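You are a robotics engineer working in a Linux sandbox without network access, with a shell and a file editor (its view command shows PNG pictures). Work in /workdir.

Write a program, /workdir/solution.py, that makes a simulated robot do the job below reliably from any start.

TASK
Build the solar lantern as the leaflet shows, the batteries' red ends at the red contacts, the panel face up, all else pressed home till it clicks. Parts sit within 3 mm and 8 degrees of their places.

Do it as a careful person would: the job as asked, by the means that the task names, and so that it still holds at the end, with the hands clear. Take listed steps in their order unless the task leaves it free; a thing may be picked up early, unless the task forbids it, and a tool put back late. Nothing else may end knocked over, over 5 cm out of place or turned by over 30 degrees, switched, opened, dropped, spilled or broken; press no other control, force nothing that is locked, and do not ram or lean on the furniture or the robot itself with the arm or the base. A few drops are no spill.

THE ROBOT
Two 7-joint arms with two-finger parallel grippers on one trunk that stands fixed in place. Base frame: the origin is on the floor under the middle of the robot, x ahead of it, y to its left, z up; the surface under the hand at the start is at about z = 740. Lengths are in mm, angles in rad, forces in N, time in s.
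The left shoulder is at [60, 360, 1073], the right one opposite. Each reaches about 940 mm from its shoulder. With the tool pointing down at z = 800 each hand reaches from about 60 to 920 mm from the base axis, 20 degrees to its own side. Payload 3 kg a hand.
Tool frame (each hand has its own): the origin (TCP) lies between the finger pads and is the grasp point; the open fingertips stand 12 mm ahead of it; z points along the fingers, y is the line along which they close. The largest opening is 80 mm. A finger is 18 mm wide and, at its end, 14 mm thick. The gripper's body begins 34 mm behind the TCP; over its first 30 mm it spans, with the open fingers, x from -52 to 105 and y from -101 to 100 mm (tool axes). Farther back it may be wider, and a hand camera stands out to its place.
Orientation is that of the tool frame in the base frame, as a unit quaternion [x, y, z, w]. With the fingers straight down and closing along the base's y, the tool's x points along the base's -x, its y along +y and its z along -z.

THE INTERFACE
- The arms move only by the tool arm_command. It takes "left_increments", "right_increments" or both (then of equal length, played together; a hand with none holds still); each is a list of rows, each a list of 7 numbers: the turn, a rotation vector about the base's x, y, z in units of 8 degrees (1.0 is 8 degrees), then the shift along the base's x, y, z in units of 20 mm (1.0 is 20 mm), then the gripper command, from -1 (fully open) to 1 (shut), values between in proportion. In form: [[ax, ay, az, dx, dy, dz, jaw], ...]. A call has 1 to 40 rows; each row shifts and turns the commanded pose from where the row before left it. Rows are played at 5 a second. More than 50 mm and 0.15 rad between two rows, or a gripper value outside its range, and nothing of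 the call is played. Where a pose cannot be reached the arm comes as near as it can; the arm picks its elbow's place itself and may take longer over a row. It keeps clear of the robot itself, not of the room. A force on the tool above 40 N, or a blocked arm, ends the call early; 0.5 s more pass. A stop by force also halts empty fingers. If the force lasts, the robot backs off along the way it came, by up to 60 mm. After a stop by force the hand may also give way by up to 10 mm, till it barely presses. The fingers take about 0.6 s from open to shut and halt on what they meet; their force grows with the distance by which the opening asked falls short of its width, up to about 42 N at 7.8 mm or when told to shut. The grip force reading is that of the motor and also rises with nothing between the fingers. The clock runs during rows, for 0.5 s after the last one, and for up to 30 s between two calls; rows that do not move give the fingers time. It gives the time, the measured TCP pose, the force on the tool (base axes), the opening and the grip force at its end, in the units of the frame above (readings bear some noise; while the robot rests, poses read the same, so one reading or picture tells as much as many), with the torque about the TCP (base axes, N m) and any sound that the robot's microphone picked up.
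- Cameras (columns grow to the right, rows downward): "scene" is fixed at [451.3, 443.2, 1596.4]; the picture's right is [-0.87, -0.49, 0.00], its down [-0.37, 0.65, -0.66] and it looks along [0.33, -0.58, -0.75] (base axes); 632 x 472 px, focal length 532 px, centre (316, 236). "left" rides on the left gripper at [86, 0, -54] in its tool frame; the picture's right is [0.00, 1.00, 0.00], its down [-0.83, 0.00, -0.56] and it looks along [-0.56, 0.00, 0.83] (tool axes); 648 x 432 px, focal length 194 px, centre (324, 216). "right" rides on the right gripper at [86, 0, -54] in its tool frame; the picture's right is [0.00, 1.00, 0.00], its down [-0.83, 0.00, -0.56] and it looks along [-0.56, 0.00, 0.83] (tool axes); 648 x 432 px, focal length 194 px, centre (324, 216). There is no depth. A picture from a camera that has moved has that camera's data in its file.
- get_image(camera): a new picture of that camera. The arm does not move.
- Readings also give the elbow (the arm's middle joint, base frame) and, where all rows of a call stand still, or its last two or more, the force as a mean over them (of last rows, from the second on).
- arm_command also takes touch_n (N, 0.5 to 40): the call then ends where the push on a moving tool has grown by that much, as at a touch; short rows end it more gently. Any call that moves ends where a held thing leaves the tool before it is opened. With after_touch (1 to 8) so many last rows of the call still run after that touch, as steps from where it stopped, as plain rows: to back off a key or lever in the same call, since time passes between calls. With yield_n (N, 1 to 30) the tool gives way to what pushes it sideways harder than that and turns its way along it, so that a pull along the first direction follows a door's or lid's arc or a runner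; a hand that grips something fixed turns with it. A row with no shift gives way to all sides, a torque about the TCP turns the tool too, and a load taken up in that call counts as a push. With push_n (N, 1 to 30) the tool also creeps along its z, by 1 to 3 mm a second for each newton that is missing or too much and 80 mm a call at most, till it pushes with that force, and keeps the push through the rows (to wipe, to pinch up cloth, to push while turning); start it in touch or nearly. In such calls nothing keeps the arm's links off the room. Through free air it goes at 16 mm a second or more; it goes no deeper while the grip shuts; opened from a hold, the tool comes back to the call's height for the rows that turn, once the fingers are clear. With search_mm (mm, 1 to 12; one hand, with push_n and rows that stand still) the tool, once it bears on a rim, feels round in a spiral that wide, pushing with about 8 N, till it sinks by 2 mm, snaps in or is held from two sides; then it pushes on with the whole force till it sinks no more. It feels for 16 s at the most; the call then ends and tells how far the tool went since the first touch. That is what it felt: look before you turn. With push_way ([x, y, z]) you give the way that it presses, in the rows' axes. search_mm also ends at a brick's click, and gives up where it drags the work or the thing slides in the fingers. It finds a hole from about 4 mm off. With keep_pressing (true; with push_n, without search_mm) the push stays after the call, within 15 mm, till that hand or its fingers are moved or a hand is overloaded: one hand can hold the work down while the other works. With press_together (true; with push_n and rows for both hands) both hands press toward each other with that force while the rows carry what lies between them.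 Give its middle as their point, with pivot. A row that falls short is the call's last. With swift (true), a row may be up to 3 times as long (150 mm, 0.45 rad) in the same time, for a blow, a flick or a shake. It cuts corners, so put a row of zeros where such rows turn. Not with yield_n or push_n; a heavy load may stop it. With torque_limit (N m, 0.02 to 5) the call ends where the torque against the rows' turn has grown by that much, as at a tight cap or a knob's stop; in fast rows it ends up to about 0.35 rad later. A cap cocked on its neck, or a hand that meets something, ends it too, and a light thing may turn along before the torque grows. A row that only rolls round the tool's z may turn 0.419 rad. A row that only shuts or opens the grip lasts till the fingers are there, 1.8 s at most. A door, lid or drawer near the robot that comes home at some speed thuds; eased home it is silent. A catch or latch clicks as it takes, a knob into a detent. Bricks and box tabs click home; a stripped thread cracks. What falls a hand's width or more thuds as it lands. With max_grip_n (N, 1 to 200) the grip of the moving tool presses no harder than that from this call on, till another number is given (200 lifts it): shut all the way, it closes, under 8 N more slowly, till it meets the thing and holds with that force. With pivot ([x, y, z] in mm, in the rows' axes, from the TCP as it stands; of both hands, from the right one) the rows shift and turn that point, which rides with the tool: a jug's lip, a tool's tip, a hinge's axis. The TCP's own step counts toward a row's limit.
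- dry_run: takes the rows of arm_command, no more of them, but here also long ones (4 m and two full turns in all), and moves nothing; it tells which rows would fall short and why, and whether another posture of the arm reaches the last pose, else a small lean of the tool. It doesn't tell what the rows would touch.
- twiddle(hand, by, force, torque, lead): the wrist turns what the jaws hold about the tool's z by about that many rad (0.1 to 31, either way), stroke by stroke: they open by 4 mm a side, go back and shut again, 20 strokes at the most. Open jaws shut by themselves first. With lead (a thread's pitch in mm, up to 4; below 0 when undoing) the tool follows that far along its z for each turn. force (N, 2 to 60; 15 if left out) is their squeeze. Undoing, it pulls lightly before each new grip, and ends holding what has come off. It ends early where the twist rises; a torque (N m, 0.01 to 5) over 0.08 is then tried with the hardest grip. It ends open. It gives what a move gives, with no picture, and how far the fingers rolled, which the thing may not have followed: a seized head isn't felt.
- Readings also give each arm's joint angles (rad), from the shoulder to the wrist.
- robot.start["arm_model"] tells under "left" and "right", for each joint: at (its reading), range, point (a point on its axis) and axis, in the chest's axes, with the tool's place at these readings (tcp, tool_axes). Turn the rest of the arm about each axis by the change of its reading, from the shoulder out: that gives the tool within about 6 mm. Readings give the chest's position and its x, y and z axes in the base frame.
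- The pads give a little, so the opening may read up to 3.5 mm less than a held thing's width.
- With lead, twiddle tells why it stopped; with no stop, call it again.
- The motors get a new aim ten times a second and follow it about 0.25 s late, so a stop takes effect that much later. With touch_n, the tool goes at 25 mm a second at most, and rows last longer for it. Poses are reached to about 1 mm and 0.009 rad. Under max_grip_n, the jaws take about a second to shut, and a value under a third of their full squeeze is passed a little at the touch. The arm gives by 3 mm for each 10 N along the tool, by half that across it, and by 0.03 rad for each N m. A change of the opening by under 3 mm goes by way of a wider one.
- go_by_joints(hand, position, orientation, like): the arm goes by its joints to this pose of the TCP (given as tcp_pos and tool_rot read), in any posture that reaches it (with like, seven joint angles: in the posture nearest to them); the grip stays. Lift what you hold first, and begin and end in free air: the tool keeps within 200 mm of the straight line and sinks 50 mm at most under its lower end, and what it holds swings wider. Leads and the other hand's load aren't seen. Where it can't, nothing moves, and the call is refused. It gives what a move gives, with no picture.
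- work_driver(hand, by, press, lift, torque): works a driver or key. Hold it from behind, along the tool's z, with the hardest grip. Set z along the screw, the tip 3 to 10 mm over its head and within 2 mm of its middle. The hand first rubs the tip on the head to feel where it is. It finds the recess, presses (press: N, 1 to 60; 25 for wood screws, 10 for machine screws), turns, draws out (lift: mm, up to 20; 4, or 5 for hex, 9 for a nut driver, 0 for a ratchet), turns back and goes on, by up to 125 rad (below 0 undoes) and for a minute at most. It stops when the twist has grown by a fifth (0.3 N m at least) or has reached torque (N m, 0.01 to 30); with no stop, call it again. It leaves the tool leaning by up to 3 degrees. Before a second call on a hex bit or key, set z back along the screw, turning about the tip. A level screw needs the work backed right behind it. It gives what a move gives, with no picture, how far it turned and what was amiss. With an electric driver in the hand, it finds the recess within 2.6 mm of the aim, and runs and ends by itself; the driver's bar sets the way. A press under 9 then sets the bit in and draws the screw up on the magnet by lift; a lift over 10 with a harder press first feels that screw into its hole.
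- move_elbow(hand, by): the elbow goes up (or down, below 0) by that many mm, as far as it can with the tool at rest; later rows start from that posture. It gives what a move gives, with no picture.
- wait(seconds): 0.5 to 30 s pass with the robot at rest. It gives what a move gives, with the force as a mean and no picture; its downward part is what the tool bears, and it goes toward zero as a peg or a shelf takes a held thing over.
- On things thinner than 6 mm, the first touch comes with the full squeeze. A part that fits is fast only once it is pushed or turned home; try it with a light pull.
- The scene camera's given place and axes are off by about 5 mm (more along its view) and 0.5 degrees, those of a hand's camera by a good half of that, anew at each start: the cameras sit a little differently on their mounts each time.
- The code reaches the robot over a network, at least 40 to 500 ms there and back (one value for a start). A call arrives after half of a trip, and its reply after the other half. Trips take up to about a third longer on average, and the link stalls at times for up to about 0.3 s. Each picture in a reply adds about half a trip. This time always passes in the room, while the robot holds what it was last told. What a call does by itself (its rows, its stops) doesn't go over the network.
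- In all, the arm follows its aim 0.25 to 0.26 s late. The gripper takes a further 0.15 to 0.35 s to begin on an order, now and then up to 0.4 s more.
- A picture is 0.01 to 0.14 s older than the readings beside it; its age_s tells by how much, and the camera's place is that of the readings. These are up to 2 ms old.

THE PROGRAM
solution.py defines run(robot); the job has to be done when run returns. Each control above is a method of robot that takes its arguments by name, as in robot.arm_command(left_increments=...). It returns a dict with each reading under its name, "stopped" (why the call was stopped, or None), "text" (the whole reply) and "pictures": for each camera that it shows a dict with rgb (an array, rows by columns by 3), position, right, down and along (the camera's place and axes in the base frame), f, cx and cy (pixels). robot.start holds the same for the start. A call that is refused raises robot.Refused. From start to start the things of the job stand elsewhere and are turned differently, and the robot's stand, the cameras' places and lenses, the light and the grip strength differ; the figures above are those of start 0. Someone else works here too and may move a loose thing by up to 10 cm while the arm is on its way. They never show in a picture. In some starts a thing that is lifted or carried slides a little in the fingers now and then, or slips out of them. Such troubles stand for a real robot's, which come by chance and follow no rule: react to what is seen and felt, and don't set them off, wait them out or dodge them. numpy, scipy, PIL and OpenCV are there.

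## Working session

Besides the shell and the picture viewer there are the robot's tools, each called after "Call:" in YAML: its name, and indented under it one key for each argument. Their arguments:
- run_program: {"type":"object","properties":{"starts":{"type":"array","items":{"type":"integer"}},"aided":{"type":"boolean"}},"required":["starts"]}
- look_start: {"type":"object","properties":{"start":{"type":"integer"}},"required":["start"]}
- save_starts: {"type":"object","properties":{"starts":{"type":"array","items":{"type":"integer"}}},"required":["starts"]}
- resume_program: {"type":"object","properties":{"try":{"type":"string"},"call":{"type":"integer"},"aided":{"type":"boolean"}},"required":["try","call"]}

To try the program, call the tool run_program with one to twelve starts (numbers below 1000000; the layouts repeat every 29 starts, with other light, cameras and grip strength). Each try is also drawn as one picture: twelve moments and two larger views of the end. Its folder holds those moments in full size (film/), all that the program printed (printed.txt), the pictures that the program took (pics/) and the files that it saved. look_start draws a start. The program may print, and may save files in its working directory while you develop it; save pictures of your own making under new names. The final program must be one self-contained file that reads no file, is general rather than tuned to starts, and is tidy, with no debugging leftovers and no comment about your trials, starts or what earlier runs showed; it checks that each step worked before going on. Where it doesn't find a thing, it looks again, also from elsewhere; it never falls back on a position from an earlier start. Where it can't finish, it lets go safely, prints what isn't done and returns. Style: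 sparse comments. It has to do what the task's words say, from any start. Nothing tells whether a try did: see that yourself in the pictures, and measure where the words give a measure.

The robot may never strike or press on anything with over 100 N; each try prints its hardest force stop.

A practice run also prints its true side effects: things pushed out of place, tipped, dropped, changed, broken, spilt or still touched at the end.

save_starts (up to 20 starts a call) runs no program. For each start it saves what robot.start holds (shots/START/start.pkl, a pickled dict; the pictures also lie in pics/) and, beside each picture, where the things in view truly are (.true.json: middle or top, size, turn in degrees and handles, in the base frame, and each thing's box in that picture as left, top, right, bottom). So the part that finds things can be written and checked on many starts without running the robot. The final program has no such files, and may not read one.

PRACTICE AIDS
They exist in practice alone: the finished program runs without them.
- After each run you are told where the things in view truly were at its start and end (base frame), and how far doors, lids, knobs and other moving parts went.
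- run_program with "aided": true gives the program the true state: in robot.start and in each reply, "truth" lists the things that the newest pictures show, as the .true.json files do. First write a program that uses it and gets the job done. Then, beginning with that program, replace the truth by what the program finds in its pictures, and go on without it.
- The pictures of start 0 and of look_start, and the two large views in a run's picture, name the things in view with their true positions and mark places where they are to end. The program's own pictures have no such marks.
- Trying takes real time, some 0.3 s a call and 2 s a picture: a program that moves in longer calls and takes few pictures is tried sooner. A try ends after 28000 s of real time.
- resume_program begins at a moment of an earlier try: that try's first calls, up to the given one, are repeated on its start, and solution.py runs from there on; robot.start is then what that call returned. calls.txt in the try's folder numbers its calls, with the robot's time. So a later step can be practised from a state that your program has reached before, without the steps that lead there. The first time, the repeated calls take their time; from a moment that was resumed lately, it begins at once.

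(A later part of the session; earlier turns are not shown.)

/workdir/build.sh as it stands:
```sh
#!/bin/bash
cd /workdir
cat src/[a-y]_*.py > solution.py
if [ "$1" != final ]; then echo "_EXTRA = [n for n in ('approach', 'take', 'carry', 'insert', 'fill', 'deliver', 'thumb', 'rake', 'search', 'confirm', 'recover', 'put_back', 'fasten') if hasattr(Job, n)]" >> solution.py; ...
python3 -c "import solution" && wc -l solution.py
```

```bash
cd /workdir; ./build.sh; cat dev/sm.py dev/pl.sh dev/ed.py dev/lib.py
```

```text
1796 solution.py
import sys,re,glob
import numpy as np
def nums(s): return [float(x) for x in re.findall(r'-?\d+\.?\d*',s)]
for d in sorted(glob.glob(f'/workdir/runs/{sys.argv[1]}*')):
    out=[]
    for l in open(d+'/printed.txt'):
        l=re.sub(r' +',' ',l.rstrip()); snd=''.join({'snap':'*','pop':'p','thud':'T'}[w] for w in re.findall(r'\b(snap|pop|thud)\b',l))
        if 'NOPLAN' in l or 'RAKED' in l or 'DEVDROP' in l: out.append(' '+' '.join(l.split()[1:3]).replace('DEVDROP','DD'))
        elif 'PLAN' in l:
            m=re.search(r'\[(\d+)\|.*PLAN (\w+ ?\w*?) (left|right) last=(\w+) cost (\S+) lean (\d+ then \d+ tilted \d+).*call (\d+)',l)
            nm={'solar panel':'PV','panel frame':'FR'}.get(m[2],m[2][:2].upper())
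            out.append(f"\n  #{m[7]} {nm} {m[3][0]}{'' if m[4]=='True' else ' RELAY'} {m[6].replace(' then ','>').replace(' tilted 0','').replace(' tilted ',' t')}°" if len(sys.argv)>2 else f" |{nm}{m[3][0]}{'' if m[4]=='True' else 'R'}")
        elif ' held ' in l and ' slid [' in l:
            sl=nums(re.search(r'slid (.*?)\] [a-z]',l)[1]); e=re.search(r'ERR \[(.*?)\]',l); su=float(re.search(r'held (\S+)',l)[1])
            if su<0.58: out.append(f' s{su}')
            if max(abs(sl[0]),abs(sl[2]))>3.5 or abs(sl[4])>4: 
                t=f" slid({sl[0]:.0f},{sl[2]:.0f},{sl[4]:.0f}°)"
                if t not in out[-2:]: out.append(t)
            if e and np.abs(nums(e[1])).max()>2.2: out.append(' E('+','.join(f'{x:.0f}' for x in nums(e[1]))+')')
        elif 'watch []' in l: out.append(' NOWATCH')
        elif 'left the' in l or 'held thing' in l: out.append(' {DROP '+re.search(r'#\d+',l)[0]+snd+'}')
        elif "'touch_n': 4}" in l and 'touch;' not in l and not snd: pass
        elif 'touch_n' in l: out.append(('t' if out and out[-1][-1] in 't*pP' else ' t')+snd)
        elif 'push_n' in l:
            if "'push_n': 1," not in l or snd: out.append('P'+snd)
        elif re.search(r' #\d+ ',l) and (snd or 'stopped' in l): out.append(' {'+re.search(r'#\d+',l)[0]+snd+(' STOP' if 'stopped' in l else '')+'}')
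        elif 'THUMB' in l: out.append(' ['+l.split('THUMB ')[1][:5]+']')
        elif 'CONFIRM' in l:
            m=re.search(r'CONFIRM (\w+) clicked (\w+) sure (\S+) misfit (\S+)',l); out.append(f" C({m[1][0]},{m[3]},{m[4]})")
        elif 'TROUBLE' in l: out.append(' !'+l[l.index('TROUBLE')+11:][:50]+'!')
        elif ' hunt ' in l:
            m=re.search(r'hunt (\S+) (\w+ ?\w?)',l); out.append(f' h({m[2]} {m[1]})')
        elif 'tumbled' in l: out.append(' tu'+re.search(r'tumbled (\S+)',l)[1])
        elif 'RETRIEVED' in l: out.append(' FOUND('+re.sub(r'.*? tilt (\S+)(?: ERR)?',r'\1',l)[:50]+')')
        elif 'UNFOLD' in l: out.append(' U')
        elif 'PULL ' in l: out.append(' PULL '+re.search(r'PULL (\[.*?\])',l)[1]+str(re.findall(r"foot', (\d+)",l)))
        elif 'Error' in l or l.startswith('Not done') or 'Refused' in l: out.append(' '+l[:150])
        elif 'END' in l: out.append(' END '+l.split(']')[0][1:])
    s=re.sub(r't{3,}',lambda m:f't{len(m[0])}',''.join(out))
    print(d.split('/')[-1],s[:1500])
#!/bin/bash
# pl.sh run : the log without tracebacks
grep -v -E '^  (File|  )|^ *\.?$|^Traceback' /workdir/runs/$1/printed.txt | sed -e 's/ truetilt 0$//' -e 's/ tilt 0.0 / /' -e "s/, 'yield_n': 2//" -e 's/stopped in row [0-9]* ([a-z]* hand): //' -e 's/  */ /g' | cut -c1-${2:-170}
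def sub(path, a, b, n=1):
    path = '/workdir/' + path
    s=open(path).read(); assert s.count(a)>=1, (path,a); open(path,'w').write(s.replace(a,b) if n==0 else s.replace(a,b,n))
def cut(path, start, end, new):
    path = '/workdir/' + path
    s=open(path).read(); i=s.index(start); j=len(s) if end is None else s.index(end,i+1); open(path,'w').write(s[:i]+new+s[j:])
A,B,C,D,P,J=('src/'+n+'.py' for n in ('a_geom','b_shapes','c_vision','d_arm','e_plan','f_job'))
import sys,time; sys.path.insert(0,'/workdir/dev')
import glob
for f in sorted(glob.glob('/workdir/src/[a-y]_*.py')): exec(compile(open(f).read(),f,'exec'))
from view import sheet,crop
from tr import *
np.set_printoptions(suppress=True,precision=2,linewidth=200)
NAMES={'lantern foot':FOOT,'lantern solar panel':PANEL,'red-ended battery':BATTERY,'lamp unit':LAMP,'opal shade':SHADE,'corner post':POST,'lantern roof':ROOF,'panel frame':FRAME,'post holder':HOLDER,'parts rest':REST,'leaflet':LEAFLET}
def tool_of(s,h):
    T=pose(s[h+'_tcp_pos']); T[:3,:3]=Rotation.from_quat(s[h+'_tool_rot']).as_matrix(); return T
def picture(cam,shot,s,h):
    p=Picture(cam,shot,np.array(s[h+'_tcp_pos']),join(gripper(s[k+'_grip_width']).moved(tool_of(s,k)) for k in HANDS)[np.arange(18)!=(7 if h=='left' else 16)]); p.rgb=shot['rgb']; return p
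def yaw_of(T): return np.degrees(np.arctan2(T[1,0],T[0,0]))
def draw(pic,things,others=NOTHING,c=None,half=None,size=500,k=2,tag=''):
    if c is None: o=np.zeros(2); im=cv2.resize(pic.rgb,None,fx=k,fy=k,interpolation=cv2.INTER_CUBIC); sh=.5
    else:
        u=pic.project(np.array(c)[None])[0]; r=half*pic.f/apply(inv(pic.T),c)[2]; k=size/2/r; o=u-r; sh=0
        im=cv2.warpAffine(pic.rgb,np.array([[k,0,-o[0]*k],[0,k,-o[1]*k]]),(size,size),flags=cv2.INTER_CUBIC)
    for t in things:
        P,uv,n,_=clear_edges(t.solids(),pic,others+join(x.solids() for x in things if x is not t))
        for q in (uv+sh-o)*k-sh: cv2.circle(im,(int(q[0]*16),int(q[1]*16)),16,(255,0,255),-1,cv2.LINE_AA,4)
    cv2.putText(im,tag,(5,20),0,0.6,(255,0,255),2)
    return im
KINDS={k.name:k for k in NAMES.values()}
def shots(run):
    S=pickle.load(open(f'/workdir/runs/{run}/shots.pkl','rb')); return S
def rebuild(s):
    s=dict(s); s['rgb']=cv2.imdecode(s['rgb'],cv2.IMREAD_UNCHANGED)
    cam=Camera(); cam.tint=s['tint']; p=picture(cam,s,s['state'],s['cam']); cam.fix=s['fix'].copy(); cam.offset=s['offset'].copy(); cam.count=50
    p.robot=gripper(s['state'][s['cam']+'_grip_width']).moved(tool_of(s['state'],s['cam']))[:-2]+join(gripper(s['state'][k+'_grip_width']).moved(tool_of(s['state'],k)) for k in HANDS if k!=s['cam'])
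    p.tag=s['tag']; p.truth=s['truth']; p.tool=tool_of(s['state'],s['cam']); p.state=s['state']
    p.things=[Thing(KINDS[n],T.copy()) for n,T,c,h in s['things']]; p.held=None
    for t,(n,T,c,h) in zip(p.things,s['things']):
        if c is not None: t.ride(p.things[c])
        if h: p.held=t
    return p
def oth(p,*ths):
    out=[t for th in ths for t in th.family()]
    return join(t.kind.solids.moved(t.T) for t in p.things if t not in out)
def near(p,kind,to=None):
    to=p.tool[:3,3] if to is None else to
    return min((t for t in p.things if t.kind is kind),key=lambda t:np.linalg.norm(t.middle()[:2]-to[:2]))
def dims(make,par,groups,free_pose=(1,1,0,0,0,1),radii=(4,3,2,1.5,1.5,1.5),quiet=False):
    """groups: list of [T, [(pic,others),...], free_pose?]; fits par and each T."""
    keys=list(par); par=dict(par)
    for radius in radii:
        S0=make(par); dS=[make({**par,k:par[k]+.01}) for k in keys]; rows=[]; offs=[]; n=len(keys)+6*len(groups)
        for gi,g in enumerate(groups):
            T=g[0]
            for pic,others in g[1]:
                W=S0.moved(T); P,uv,N,_=clear_edges(W,pic,others)
                if not len(P): continue
                q=np.einsum('mji,mnj->mni',W.T[:,:3,:3],P[None]-W.T[:,None,:3,3])/W.half[:,None]
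                aq=np.abs(q); srt=np.sort(aq,2)
                rad=np.hypot(q[...,0],q[...,1])
                e=np.where(W.rod[:,None],np.abs(rad-1)+np.maximum(aq[...,2]-1,0)*5,np.abs(srt[...,2]-1)+np.abs(srt[...,1]-1))
                own=e.argmin(0); qq=q[own,np.arange(len(P))]
                off,st=find_edges(pic,uv,N,radius)
                c=apply(inv(pic.T),P); gg=np.c_[N,-(N*c[:,:2]).sum(1)/c[:,2]]*pic.f/c[:,2:]; way=gg@pic.T[:3,:3].T
                J=np.zeros((len(P),n))
                for k,S in enumerate(dS):
                    M=S.moved(T); P2=np.einsum('nij,nj->ni',M.T[own,:3,:3],qq*M.half[own])+M.T[own,:3,3]
                    J[:,k]=((P2-P)/.01*way).sum(1)
                J[:,len(keys)+6*gi:len(keys)+6*gi+6]=np.c_[way,np.radians(np.cross(P-T[:3,3],way))]*np.array(g[2] if len(g)>2 else free_pose)
                rows.append(J[st>6]); offs.append(off[st>6])
        J=np.vstack(rows); off=np.concatenate(offs); x=np.zeros(n)
        for sc in (radius,radius/2,radius/3,radius/4,radius/4):
            Wt=J.T/(1+((off-J@x)/sc)**2); H=Wt@J+np.eye(n)*.5; x=np.linalg.solve(H,Wt@off)
        for k,key in enumerate(keys): par[key]+=x[k]
        for gi,g in enumerate(groups):
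            d=x[len(keys)+6*gi:][:6]; g[0]=shifted(turned(g[0],d[3:],g[0][:3,3]),d[:3])
    sd=np.sqrt(np.diag(np.linalg.inv(H)))*.4
    print('med',np.median(abs(off-J@x)).round(2),len(off),' '.join(f'{k}={par[k]:.2f}±{s:.2f}' for k,s in zip(keys,sd)))
    if not quiet:
        for g in groups: print('   ',g[0][:3,3],round(yaw_of(g[0]),1))
    return par
class FakeRobot:
    class Refused(Exception): pass
    def __init__(s,st): s.start=st
    def dry_run(s,**k): return {'text':'ok'}
def mkjob(p):
    job=Job(FakeRobot(p.state)); job.things=p.things; job.foot=next(t for t in p.things if t.kind is FOOT); job.park=lambda arm:None
    used=[inv(job.foot.T)@t.T for t in job.foot.load]
    job.steps=[s for s in STEPS if not any(np.linalg.norm(s[1][:3,3]-u[:3,3])<1 for u in used)]
    return job
```

Call:
run_program:
  starts: [24,25,26,27,28,32]
  aided: false

```text
start 24: the program ran to its end; ended at 170 s after 93 calls; force stops 0; side effects: none; picture: runs/030_start24/film.png
truly, at the start (base frame, mm): lantern foot middle [736.0, -105.0, 756.0], turned -73.0 degrees; lantern solar panel middle [621.0, 34.0, 756.0], turned -76.0 degrees; red-ended battery middle [596.0, 135.0, 753.0], turned 14.0 degrees; red-ended battery middle [607.0, 91.0, 753.0], turned 14.0 degrees; lamp unit middle [823.0, 39.0, 774.0], turned -108.0 degrees; opal shade middle [800.0, 151.0, 776.0], turned -86.0 degrees; corner post middle [811.0, -256.0, 804.0], turned -96.0 degrees; corner post middle [808.0, -295.0, 804.0], turned -96.0 degrees; corner post middle [804.0, -335.0, 804.0], turned -96.0 degrees; corner post middle [800.0, -375.0, 804.0], turned -96.0 degrees; lantern roof middle [630.0, -273.0, 754.0], turned -55.0 degrees; panel frame middle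 [699.0, -429.0, 748.0], turned -61.0 degrees; parts rest middle [611.0, 77.0, 747.0], turned -76.0 degrees; post holder middle [806.0, -315.0, 752.0], turned -96.0 degrees
truly, at the end (base frame, mm): lantern foot middle [738.0, -104.0, 756.0], turned -73.0 degrees; lantern solar panel middle [621.0, 34.0, 756.0], turned -76.0 degrees; red-ended battery middle [753.0, -100.0, 767.0], turned -73.0 degrees; red-ended battery middle [723.0, -109.0, 767.0], turned -73.0 degrees; lamp unit middle [823.0, 39.0, 774.0], turned -108.0 degrees; opal shade middle [800.0, 151.0, 776.0], turned -86.0 degrees; corner post middle [811.0, -256.0, 804.0], turned -96.0 degrees; corner post middle [808.0, -295.0, 804.0], turned -96.0 degrees; corner post middle [804.0, -335.0, 804.0], turned -96.0 degrees; corner post middle [800.0, -375.0, 804.0], turned -96.0 degrees; lantern roof middle [630.0, -273.0, 754.0], turned -55.0 degrees; panel frame middle [699.0, -429.0, 748.0], turned -61.0 degrees
                                                                                                                                                                                                                                                                                                                                                                                                                                                                                                                                                                                                                                                                                                                                                                                                                                                                                                                                                                                                                                                                                                                                                                                                                                                                                                                                                                                                                                                     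                                                                                                                                                                                                                                                                                                                                                                                                                                                                                                                                                                                                                                                                                                                                                                                                                                                                                                                                                                                                                                                                                                                                             .

start 25: the program ran to its end; ended at 722 s after 351 calls; force stops 0; side effects: none; picture: runs/030_start25/film.png
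truly, at the start (base frame, mm): lantern foot middle [725.0, -82.0, 756.0], turned -92.0 degrees; lantern solar panel middle [660.0, 60.0, 756.0], turned -57.0 degrees; red-ended battery middle [604.0, 148.0, 753.0], turned 33.0 degrees; red-ended battery middle [628.0, 110.0, 753.0], turned 33.0 degrees; lamp unit middle [799.0, 73.0, 774.0], turned -83.0 degrees; opal shade middle [836.0, 218.0, 776.0], turned -63.0 degrees; corner post middle [789.0, -240.0, 804.0], turned -85.0 degrees; corner post middle [793.0, -280.0, 804.0], turned -85.0 degrees; corner post middle [797.0, -320.0, 804.0], turned -85.0 degrees; corner post middle [800.0, -360.0, 804.0], turned -85.0 degrees; lantern roof middle [660.0, -273.0, 754.0], turned -90.0 degrees; panel frame middle [685.0, -380.0, 748.0], turned -102.0 degrees; parts rest middle [636.0, 97.0, 747.0], turned -57.0 degrees; post holder middle [795.0, -300.0, 752.0], turned -85.0 degrees
truly, at the end (base frame, mm): lantern foot middle [726.0, -82.0, 756.0], turned -92.0 degrees; lantern solar panel middle [726.0, -82.0, 872.0], turned 89.0 degrees; lamp unit middle [726.0, -82.0, 790.0], turned -91.0 degrees; opal shade middle [726.0, -82.0, 818.0], turned -92.0 degrees; corner post middle [767.0, -125.0, 803.0], turned -92.0 degrees; corner post middle [683.0, -122.0, 803.0], turned -76.0 degrees; corner post middle [685.0, -38.0, 803.0], turned -61.0 degrees; corner post middle [769.0, -41.0, 803.0], turned -76.0 degrees; lantern roof middle [726.0, -82.0, 861.0], turned -92.0 degrees; panel frame middle [726.0, -82.0, 869.0], turned -91.0 degrees
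                                                                                                                                                                                                                                                                                                                                                                                                                                                                                                                                                                                                                                                                                                                                                                                                                                                                                                                                                                                                                                                                                                                                                                                                                                                                                                                                                                                                                                                                                                                                                                                                                                                                                                                                                                                                                                                                                                                                                                                                                                                                                                                                                                                                                                                                                                                                                                                                                                                                                                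                                                                                                  .

start 26: the program ran to its end; ended at 749 s after 364 calls; force stops 0; side effects: none; picture: runs/030_start26/film.png
truly, at the start (base frame, mm): lantern foot middle [742.0, -57.0, 756.0], turned -101.0 degrees; lantern solar panel middle [648.0, 101.0, 756.0], turned -91.0 degrees; red-ended battery middle [649.0, 205.0, 753.0], turned -1.0 degrees; red-ended battery middle [648.0, 160.0, 753.0], turned -1.0 degrees; lamp unit middle [782.0, 70.0, 774.0], turned -71.0 degrees; opal shade middle [845.0, 193.0, 776.0], turned -90.0 degrees; corner post middle [786.0, -245.0, 804.0], turned -77.0 degrees; corner post middle [795.0, -284.0, 804.0], turned -77.0 degrees; corner post middle [804.0, -323.0, 804.0], turned -77.0 degrees; corner post middle [814.0, -362.0, 804.0], turned -77.0 degrees; lantern roof middle [646.0, -256.0, 754.0], turned -93.0 degrees; panel frame middle [668.0, -381.0, 748.0], turned -63.0 degrees; parts rest middle [648.0, 145.0, 747.0], turned -91.0 degrees; post holder middle [800.0, -304.0, 752.0], turned -77.0 degrees
truly, at the end (base frame, mm): lantern foot middle [735.0, -57.0, 756.0], turned -102.0 degrees; lantern solar panel middle [736.0, -57.0, 872.0], turned -101.0 degrees; lamp unit middle [735.0, -57.0, 790.0], turned -101.0 degrees; opal shade middle [735.0, -57.0, 818.0], turned -101.0 degrees; corner post middle [785.0, -24.0, 803.0], turned -41.0 degrees; corner post middle [703.0, -8.0, 803.0], turned -57.0 degrees; corner post middle [686.0, -90.0, 803.0], turned -56.0 degrees; corner post middle [768.0, -107.0, 803.0], turned -57.0 degrees; lantern roof middle [735.0, -57.0, 861.0], turned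 -101.0 degrees; panel frame middle [735.0, -57.0, 869.0], turned -11.0 degrees; parts rest middle [648.0, 144.0, 747.0], turned -91.0 degrees
                                                                                                                                                                                                                                                                                                                                                                                                                                                                                                                                                                                                                                                                                                                                                                                                                                                                                                                                                                                                                                                                                                                                                                                                                                                                                                                                                                                                                                                                                                                                                                                                                                                                                                                                                                                                                                                                                                                                                                                                                                                                                                                                                                                                                                                                                                                                                 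                                                                                                                                                                                                                                                 .

start 27: the program ran to its end; ended at 813 s after 416 calls; force stops 0; side effects: none; picture: runs/030_start27/film.png
truly, at the start (base frame, mm): lantern foot middle [762.0, -124.0, 756.0], turned -84.0 degrees; lantern solar panel middle [686.0, 106.0, 756.0], turned -91.0 degrees; red-ended battery middle [688.0, 210.0, 753.0], turned -1.0 degrees; red-ended battery middle [687.0, 165.0, 753.0], turned -1.0 degrees; lamp unit middle [677.0, -4.0, 774.0], turned -88.0 degrees; opal shade middle [802.0, 181.0, 776.0], turned -109.0 degrees; corner post middle [799.0, -250.0, 804.0], turned -64.0 degrees; corner post middle [816.0, -285.0, 804.0], turned -64.0 degrees; corner post middle [834.0, -321.0, 804.0], turned -64.0 degrees; corner post middle [852.0, -357.0, 804.0], turned -64.0 degrees; lantern roof middle [663.0, -268.0, 754.0], turned -95.0 degrees; panel frame middle [678.0, -391.0, 748.0], turned -61.0 degrees; parts rest middle [687.0, 150.0, 747.0], turned -91.0 degrees
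truly, at the end (base frame, mm): lantern foot middle [759.0, -124.0, 756.0], turned -84.0 degrees; lantern solar panel middle [759.0, -124.0, 872.0], turned -85.0 degrees; lamp unit middle [759.0, -124.0, 790.0], turned -84.0 degrees; opal shade middle [759.0, -124.0, 818.0], turned -84.0 degrees; corner post middle [805.0, -162.0, 803.0], turned -54.0 degrees; corner post middle [797.0, -78.0, 803.0], turned -39.0 degrees; corner post middle [721.0, -170.0, 803.0], turned -54.0 degrees; corner post middle [713.0, -86.0, 803.0], turned -70.0 degrees; lantern roof middle [759.0, -124.0, 861.0], turned -84.0 degrees; panel frame middle [759.0, -124.0, 869.0], turned -84.0 degrees
                                                                                                                                                                                                                                                                                                                                                                                                                                                                                                                                                                                                                                                                                                                                                                                                                                                                                                                                                                                                                                                                                                                                                                                                                                                                                                                                                                                                                                                                                                                                                                                                                                                                                                                                                                              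                                                                                                                                                                                                                                                                                                                                                                                                                                                                                                                                                                                                                                                                                                                                                                                                                    .

start 28: the program ran to its end; ended at 770 s after 388 calls; force stops 0; side effects: none; picture: runs/030_start28/film.png
truly, at the start (base frame, mm): lantern foot middle [733.0, -93.0, 756.0], turned -102.0 degrees; lantern solar panel middle [648.0, 78.0, 756.0], turned -79.0 degrees; red-ended battery middle [628.0, 180.0, 753.0], turned 11.0 degrees; red-ended battery middle [636.0, 135.0, 753.0], turned 11.0 degrees; lamp unit middle [828.0, 36.0, 774.0], turned -80.0 degrees; opal shade middle [771.0, 152.0, 776.0], turned -73.0 degrees; corner post middle [813.0, -256.0, 804.0], turned -80.0 degrees; corner post middle [820.0, -295.0, 804.0], turned -80.0 degrees; corner post middle [828.0, -335.0, 804.0], turned -80.0 degrees; corner post middle [835.0, -374.0, 804.0], turned -80.0 degrees; lantern roof middle [627.0, -281.0, 754.0], turned -101.0 degrees; panel frame middle [720.0, -418.0, 748.0], turned -71.0 degrees; parts rest middle [639.0, 121.0, 747.0],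 turned -79.0 degrees; post holder middle [824.0, -315.0, 752.0], turned -80.0 degrees; leaflet middle [999.0, -54.0, 873.0], turned -93.0 degrees
truly, at the end (base frame, mm): lantern foot middle [734.0, -93.0, 756.0], turned -102.0 degrees; lantern solar panel middle [734.0, -92.0, 872.0], turned -102.0 degrees; lamp unit middle [734.0, -93.0, 790.0], turned -102.0 degrees; opal shade middle [734.0, -93.0, 818.0], turned -102.0 degrees; corner post middle [784.0, -60.0, 803.0], turned -57.0 degrees; corner post middle [767.0, -142.0, 803.0], turned -72.0 degrees; corner post middle [702.0, -43.0, 803.0], turned -57.0 degrees; corner post middle [685.0, -125.0, 803.0], turned -57.0 degrees; lantern roof middle [734.0, -93.0, 861.0], turned -102.0 degrees; panel frame middle [734.0, -93.0, 869.0], turned -12.0 degrees
                                                                                                                                                                                                                                                                                                                                                                                                                                                                                                                                                                                                                                                                                                                                                                                                                                                                                                                                                                                                                                                                                                                                                                                                                                                                                                                                                                                                                                                                                                                                                                                                                            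                                                                                                                                                                                                                                                                                                                                                                                                                                                                                                                                                                                                                                                                                                                                                                                                                                                                                                                                                                      .

start 32: the program ran to its end; ended at 776 s after 407 calls; force stops 0; side effects: none; picture: runs/030_start32/film.png
truly, at the start (base frame, mm): lantern foot middle [712.0, -67.0, 756.0], turned -97.0 degrees; lantern solar panel middle [633.0, 64.0, 756.0], turned -95.0 degrees; red-ended battery middle [642.0, 168.0, 753.0], turned -5.0 degrees; red-ended battery middle [638.0, 123.0, 753.0], turned -5.0 degrees; lamp unit middle [826.0, -57.0, 774.0], turned -79.0 degrees; opal shade middle [775.0, 173.0, 776.0], turned -111.0 degrees; corner post middle [837.0, -276.0, 804.0], turned -116.0 degrees; corner post middle [819.0, -312.0, 804.0], turned -116.0 degrees; corner post middle [801.0, -348.0, 804.0], turned -116.0 degrees; corner post middle [783.0, -384.0, 804.0], turned -116.0 degrees; lantern roof middle [676.0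, -293.0, 754.0], turned -84.0 degrees; panel frame middle [585.0, -400.0, 748.0], turned -87.0 degrees; parts rest middle [637.0, 108.0, 747.0], turned -95.0 degrees; post holder middle [810.0, -330.0, 752.0], turned -116.0 degrees
truly, at the end (base frame, mm): lantern foot middle [710.0, -66.0, 756.0], turned -97.0 degrees; lantern solar panel middle [710.0, -65.0, 872.0], turned -98.0 degrees; lamp unit middle [710.0, -66.0, 790.0], turned -97.0 degrees; opal shade middle [710.0, -66.0, 818.0], turned -97.0 degrees; corner post middle [664.0, -102.0, 803.0], turned -97.0 degrees; corner post middle [674.0, -19.0, 803.0], turned -97.0 degrees; corner post middle [747.0, -113.0, 803.0], turned -97.0 degrees; corner post middle [757.0, -29.0, 803.0], turned -97.0 degrees; lantern roof middle [710.0, -66.0, 861.0], turned -98.0 degrees; panel frame middle [710.0, -66.0, 869.0], turned -98.0 degrees
                                                                                                                                                                                                                                                                                                                                                                                                                                                                                                                                                                                                                                                                                                                                                                                                                                                                                                                                                                                                                                                                                                                                                                                                                                                                                                                                                                                                                                                                                                                                           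                                                                                                                                                                                                                                                                                                                                                                                                                                                                                                                                                                                                                                                                                                                                                                                                                                                                                                                                                                                                                                                       .
```

```bash
cd /workdir; python3 dev/sm.py 030; dev/pl.sh 030_start24 | tail -40
```

```text
030_start24  |BAr tP* U |BAr tP* |LAl !approach no clear way for the left arm! |LAl !approach no clear way for the left arm! |LAl !approach no clear way for the left arm! |LAl !approach no clear way for the left arm! |LAl !approach no clear way for the left arm! !fill no clear way for the left arm! Not done: lamp unit, shade, post, post, post, post, roof, solar panel, panel frame (no clear way for the left arm) END 170|216
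030_start25  |BAr tP* U |BAr tP* U |LAl tP* |SHl t C(T,0.78,2.2) [shade] t3* |POr t*P U |POr t*P |POr t*P |POr t*P |ROr t C(T,0.88,1.8) [roof ] t9* |PVr t C(T,0.51,2.0) |FRr ttp C(T,0.96,2.2) [panel] tt* [lamp ] t* U END 722|777
030_start26  h(post h 0.63) |BAr tP* U |BAl tPP C(T,0.75,3.9) [batte] U t15* |LAl tP* |SHl tt C(T,0.78,2.4) [shade] tt* |POr slid(1,7,0°) tP* U |POr t*P U |POr t*P |POr t*P U |ROr t C(T,0.77,1.9) [roof ] t5* |PVr s0.56 t C(T,0.47,2.8) U |FRr t C(T,0.86,1.9) [panel] U t* END 748|791
030_start27  |BAr tP* U |BAlR t |BAr tP* U |LAr t*P |SHl t3 C(T,0.84,2.3) [shade] t4* |POr t*P |POr tP* |POr tP* U |POr tPt*P |ROr t C(T,0.93,1.3) [roof ] U t5pt4* [lamp ] t* U |PVr {DROP #355} !insert the solar panel slipped out! tu0.67 h(solar p 0.00) FOUND(1.2) |FRr t C(T,0.91,1.8) [panel] t* END 813|914
030_start28  |BAr tP* !unfold go_by_joints was refused: it found no way t! |BAr tP* U |LAl t*P |SHl tt C(T,0.77,2.3) [shade] tt* |POr tP* U |POr tP* |POr tP* U |POr tP* U |ROr t C(T,0.94,1.8) [roof ] tt* |PVr t C(T,0.69,2.4) U |FRr t3ppt C(T,0.92,1.7) [panel] t* [lamp ] t10 [panel] tt* [roof ] t10 [shade] tt* U END 770|772
030_start32  |BAr tP* U |BAl tP* U U |LAr t*P |SHl tt C(T,0.77,2.8) [shade] t* |POr tP* U |POr t*P U |POr tPtPtPtPtPtP !insert the post does not go in! tP* U |POr t*P |ROr t C(T,0.81,2.6) [roof ] t9* |PVr s0.52 slid(-8,4,10°) t4 s0.57 t C(T,0.61,2.5) U |FRr t C(T,0.87,2.8) [panel] t* END 776|885
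[83|123] pic 16 foot 0.85 at [ 736. -104.3 756.5] yaw -73.4 tilt 0.0
[83|123] held 0.87 w 12.5 slid [ 0.2 -0.4 0.3] [0. 0.6 0. ] battery at [ 750.8 -100.3 790.3] yaw -73.4 tilt 0.2
[85|128] #43 r {'touch_n': 3} at [750.4, -100.7, 778.9] F [0.5, 0.4, -0.8] w 12.6 touch;
[88|131] #44 r {'push_n': 12} at [750.7, -100.6, 773.3] F [-1.9, -0.9, 11.8] w 12.6 snap 
[90|134] #45 r {'push_n': 1} at [750.5, -100.7, 773.5] F [0.1, -0.2, 0.7] w 12.6 
[96|137] FILLED battery snaps 1 pops 0
the left arm fell short; going by the joints
[103|143] UNFOLD left [0.218, -0.489, -0.384, 2.7, -0.227, 0.909, 0.016]
[103|144] PLAN battery right last=True cost 3.4 lean 0 then 0 tilted 0 to [ 721.6 -108.6 760. ] call 52
[108|148] pic 17 sure 0.89 parts rest at [609.3 76.8 747.5] yaw -75.7 tilt 0.0
[111|151] pic 18 sure 0.92 parts rest at [610. 76.6 747.5] yaw -75.8 tilt 0.0
[112|153] #58 r {'touch_n': 4} at [606.1, 91.6, 762.5] F [0.6, 0.2, 0.5] w 29.7 
[123|166] pic 19 sure 0.93 foot at [ 736. -104.6 756.5] yaw -73.4 tilt 0.0
[130|174] watch [(array([ 454.2, -268.8, 864.7]), 30, 40)] worker 107
[130|177] pic 21 foot 0.90 at [ 735.9 -104.6 756.5] yaw -73.4 tilt 0.0
[130|177] held 0.87 w 12.9 slid [ 0.2 -0.3 -0.3] [ 0. 0.5 -0. ] battery at [ 722.3 -108.9 817.1] yaw -73.0 tilt 0.5
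[132|181] pic 23 foot 0.90 at [ 736.5 -104.4 756.5] yaw -73.4 tilt 0.0
[132|181] held 0.78 w 12.9 slid [ 0.2 -0.4 -0.2] [0. 0.7 0. ] battery at [ 722.3 -108.8 789.6] yaw -73.5 tilt 0.3
[135|186] #72 r {'touch_n': 3} at [722.2, -108.7, 779.4] F [-0.8, 0.1, -0.1] w 12.9 touch;
[138|190] #73 r {'push_n': 12} at [721.8, -108.8, 773.8] F [-2.4, -1.1, 11.9] w 12.9 snap 
[140|192] #74 r {'push_n': 1} at [721.5, -108.9, 774.0] F [-1.2, -0.2, 2.1] w 12.9 
[145|195] FILLED battery snaps 2 pops 0
[152|201] PLAN lamp unit left last=True cost 7.9 lean 20 then 20 tilted 0 to [ 736.5 -104.4 756. ] call 78
[152|201] TROUBLE in approach no clear way for the left arm
no clear way for the left arm; trying again
[154|204] PLAN lamp unit left last=True cost 7.9 lean 20 then 20 tilted 0 to [ 736.5 -104.4 756. ] call 81
[154|204] TROUBLE in approach no clear way for the left arm
no clear way for the left arm; trying again
[157|207] PLAN lamp unit left last=True cost 7.9 lean 20 then 20 tilted 0 to [ 736.5 -104.4 756. ] call 85
[157|207] TROUBLE in approach no clear way for the left arm
no clear way for the left arm; trying again
[159|209] PLAN lamp unit left last=True cost 7.9 lean 20 then 20 tilted 0 to [ 736.5 -104.4 756. ] call 88
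[159|209] TROUBLE in approach no clear way for the left arm
no clear way for the left arm; trying again
[163|212] PLAN lamp unit left last=True cost 7.9 lean 20 then 20 tilted 0 to [ 736.5 -104.4 756. ] call 92
[163|212] TROUBLE in approach no clear way for the left arm
no clear way for the left arm; trying again
[163|212] TROUBLE in fill no clear way for the left arm
Not done: lamp unit, shade, post, post, post, post, roof, solar panel, panel frame (no clear way for the left arm)
[170|216] END pictures 24 calls 93
```

View /workdir/runs/030_start24/film.png

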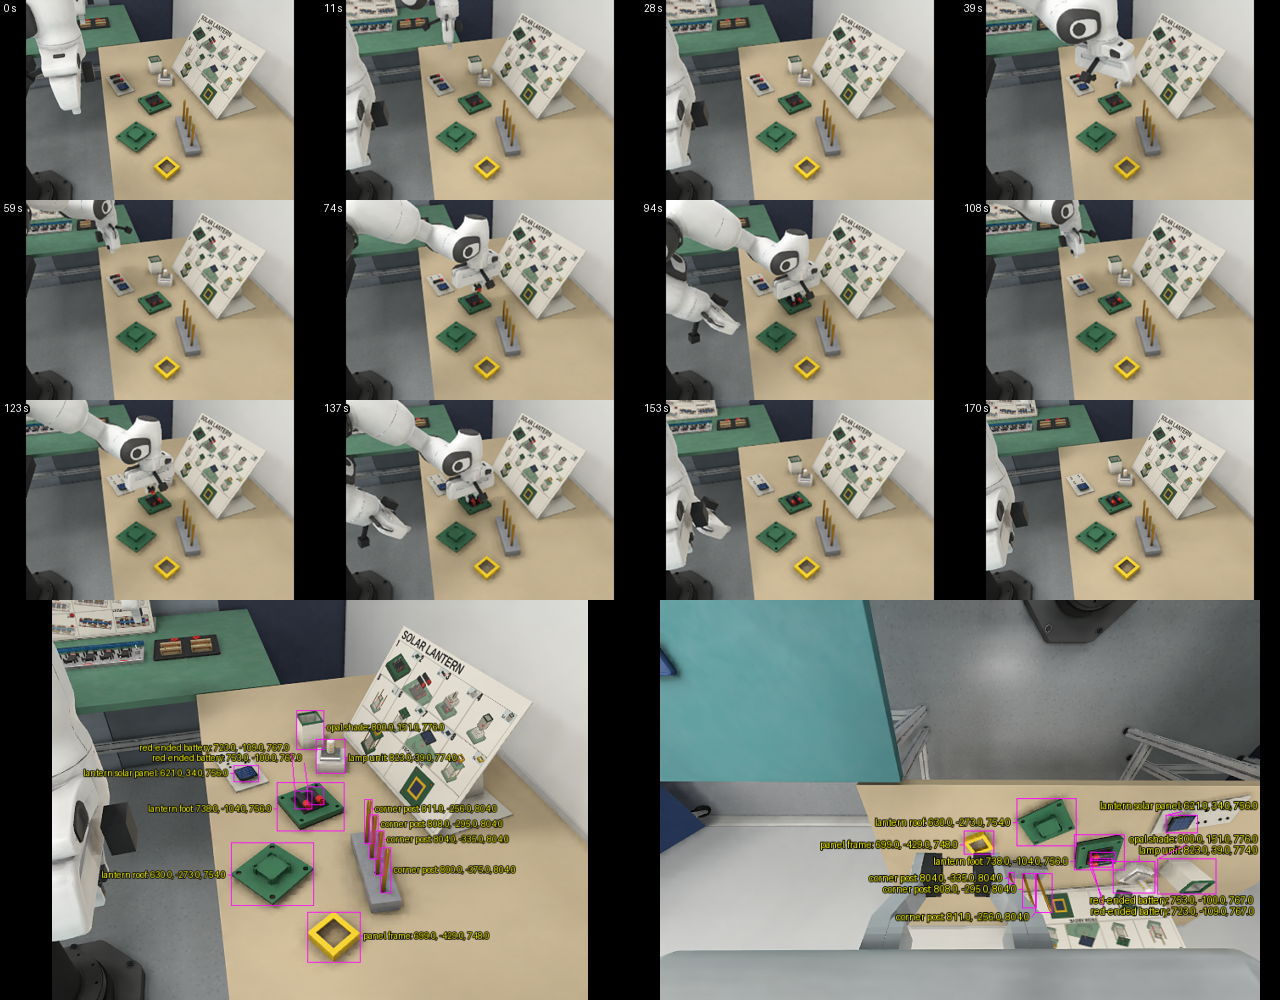

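```bash
cd /workdir; grep -c UNFOLD runs/028*/printed.txt runs/029*/printed.txt runs/030*/printed.txt; grep -h "going by" runs/030*/printed.txt | sort | uniq -c; grep -h -B1 -A1 "going by" runs/030_start25/printed.txt | cut -c1-200; grep -h refused runs/030*/printed.txt | cut -c1-400; sed -n 45,56p runs/030_start24/calls.txt | cut -c1-300
```

```text
runs/028_start1/printed.txt:0
runs/028_start13/printed.txt:1
runs/028_start14/printed.txt:0
runs/028_start15/printed.txt:0
runs/028_start2/printed.txt:0
runs/028_start7/printed.txt:0
runs/029_start16/printed.txt:1
runs/029_start19/printed.txt:6
runs/029_start20/printed.txt:2
runs/029_start21/printed.txt:2
runs/029_start22/printed.txt:1
runs/029_start23/printed.txt:2
runs/030_start24/printed.txt:1
runs/030_start25/printed.txt:4
runs/030_start26/printed.txt:7
runs/030_start27/printed.txt:5
runs/030_start28/printed.txt:6
runs/030_start32/printed.txt:7
      1 the left arm fell short; going by the joints
[108|139] TROUBLE in unfold go_by_joints was refused: it found no way there; nothing moved
go_by_joints was refused: it found no way there; nothing moved; trying again
45 92.4 s arm_command
46 93.7 s arm_command
47 95.7 s arm_command
48 96.9 s arm_command
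49 98.0 s arm_command
50 98.8 s arm_command
51 102.9 s go_by_joints
52 103.0 s dry_run
53 108.2 s arm_command
54 108.4 s get_image
55 110.6 s arm_command
56 110.7 s get_image
```

```bash
cd /workdir; dev/pl.sh 030_start32 200 | awk '/PLAN post/{n++} n==3' | head -70
```

```text
[394|472] PLAN post right last=True cost 2.3 lean 0 then 0 tilted 0 to [674.1 -19. 744. ] call 193
[397|475] pic 54 sure 0.80 post holder at [ 809.9 -330.1 752.5] yaw 63.8 tilt 0.0
[399|477] pic 55 sure 0.82 post holder at [ 810.2 -330. 752.5] yaw 63.8 tilt 0.0
[401|480] #199 r {'touch_n': 4} at [819.1, -311.4, 851.7] F [-0.6, -0.2, 0.4] w 22.3 
[412|492] pic 56 sure 0.87 foot at [710.9 -65.9 756.5] yaw -96.8 tilt 0.0
[418|498] watch [(array([512.7, -19.6, 899.7]), 0, 40)] worker 83
[418|502] pic 58 foot 0.82 at [710.9 -65.9 756.5] yaw -96.7 tilt 0.0
[418|502] held 0.86 w 6.8 slid [ 0.5 -0. -0.5] [-0.2 -0.2 -0. ] post at [673. -20.3 944.4] yaw 82.9 tilt 0.2
[422|510] pic 60 foot 0.85 at [711.3 -65.6 756.5] yaw -97.0 tilt 0.0
[422|510] held 0.70 w 6.8 slid [ 1. -0.3 -1. ] [-0.1 -0.1 -0. ] post at [674.9 -20.2 824.6] yaw 83.2 tilt 0.2
[426|514] #213 r {'touch_n': 3} at [674.7, -16.8, 860.4] F [0.0, 0.9, 0.0] w 6.8 touch; 
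[428|517] #214 r {'push_n': 10} at [675.8, -16.0, 860.0] F [-0.2, -0.1, 9.5] w 6.8 
[430|520] #215 r {'push_n': 1} at [674.2, -16.4, 860.3] F [0.0, 0.2, 1.0] w 6.8 
[435|526] pic 62 foot 0.78 at [711.3 -65.7 756.5] yaw -97.1 tilt 0.0
[435|526] held 0.87 w 6.8 slid [ 0.2 -0.6 -0.6] [-0.2 -0.7 -0. ] post at [675.5 -17.5 823.6] yaw 83.2 tilt 0.8
[438|530] #221 r {'touch_n': 3} at [675.5, -16.8, 860.3] F [-0.1, -0.8, 0.4] w 6.8 touch; 
[440|533] #222 r {'push_n': 10} at [676.0, -16.2, 859.9] F [-1.2, -1.0, 10.0] w 6.8 
[442|536] #223 r {'push_n': 1} at [674.8, -17.6, 860.3] F [0.5, -0.3, 0.1] w 6.8 
[447|542] pic 64 foot 0.84 at [711.6 -65.7 756.5] yaw -97.1 tilt 0.0
[447|542] held 0.78 w 6.8 slid [-1.2 -0.7 1.4] [-0.2 0.4 -0. ] post at [675.7 -18. 822.7] yaw 82.7 tilt 1.0
[450|546] #229 r {'touch_n': 3} at [674.4, -17.8, 860.3] F [0.0, -0.3, 0.2] w 6.8 touch; 
[452|548] #230 r {'push_n': 10} at [675.4, -17.2, 859.9] F [-1.5, -0.6, 10.7] w 6.8 
[455|551] #231 r {'push_n': 1} at [674.5, -17.7, 860.0] F [-1.0, 0.8, -1.3] w 6.8 
[460|557] pic 66 foot 0.83 at [711.5 -65.5 756.5] yaw -97.1 tilt 0.0
[460|557] held 0.91 w 6.8 slid [-0. -0.7 -0. ] [-0.1 0.5 -0. ] post at [675.5 -20.4 825.8] yaw 82.7 tilt 0.3
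[464|562] #237 r {'touch_n': 3} at [675.0, -19.7, 860.2] F [0.0, 0.1, 0.1] w 6.8 touch; 
[466|565] #238 r {'push_n': 10} at [676.1, -19.1, 860.0] F [0.1, -0.1, 9.6] w 6.8 
[468|568] #239 r {'push_n': 1} at [674.2, -19.7, 860.1] F [0.5, 0.2, -1.1] w 6.8 
[474|574] pic 68 foot 0.82 at [711.5 -65.5 756.5] yaw -97.1 tilt 0.0
[474|574] held 0.71 w 6.8 slid [ 1.8 -0.5 -1.9] [-0. -0.4 -0. ] post at [674.9 -19.9 825.6] yaw 82.6 tilt 0.8
[477|578] #245 r {'touch_n': 3} at [673.6, -15.8, 860.4] F [-0.4, -0.1, 0.6] w 6.8 touch; 
[479|581] #246 r {'push_n': 10} at [674.8, -15.1, 860.2] F [-0.8, -0.8, 10.1] w 6.8 
[481|584] #247 r {'push_n': 1} at [673.5, -15.2, 860.1] F [0.7, 0.4, 0.8] w 6.8 
[486|590] pic 70 foot 0.76 at [711.6 -65.6 756.5] yaw -97.1 tilt 0.0
[486|590] held 0.81 w 6.8 slid [-1.6 -0.5 2.2] [-0.1 1.3 -0. ] post at [675.4 -17. 819.1] yaw 82.6 tilt 1.7
[489|594] #253 r {'touch_n': 3} at [675.6, -19.4, 860.1] F [-0.7, 0.2, 0.8] w 6.8 touch; 
[492|597] #254 r {'push_n': 10} at [676.1, -19.1, 859.9] F [0.0, -1.1, 9.4] w 6.8 
[494|599] #255 r {'push_n': 1} at [675.5, -19.2, 860.2] F [0.0, 0.3, 0.7] w 6.8 
[498|601] TROUBLE in insert the post does not go in
the post does not go in; trying again
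[501|605] pic 71 sure 0.85 foot at [711.1 -65.5 756.5] yaw -96.9 tilt 0.0
[504|608] watch [(array([519.4, 24.2, 899.1]), -15, 40)] worker 83
[504|611] pic 73 foot 0.83 at [711. -65.9 756.5] yaw -96.8 tilt 0.0
[504|611] held 0.81 w 6.8 slid [ 0.3 -0.3 1.8] [-0.3 0.5 -0. ] post at [673.6 -19. 944.8] yaw 83.0 tilt 1.1
[509|617] pic 75 foot 0.79 at [711.5 -65.7 756.5] yaw -97.1 tilt 0.0
[509|617] held 0.85 w 6.8 slid [ 0.5 -0.5 1.7] [-0.1 -0. -0. ] post at [675.3 -19.9 824.6] yaw 82.9 tilt 1.0
[512|620] #268 r {'touch_n': 3} at [674.8, -17.0, 860.0] F [0.6, -0.6, 0.6] w 6.8 touch; 
[514|623] #269 r {'push_n': 10} at [674.4, -18.3, 847.8] F [-2.1, -1.6, 9.9] w 6.8 snap 
[517|626] #270 r {'push_n': 1} at [674.0, -18.4, 847.8] F [0.0, -0.2, 0.4] w 6.8 
[523|629] FILLED post snaps 7 pops 0
[528|632] UNFOLD left [-0.356, -0.461, 0.199, 2.7, 0.115, 0.897, -0.248]
```

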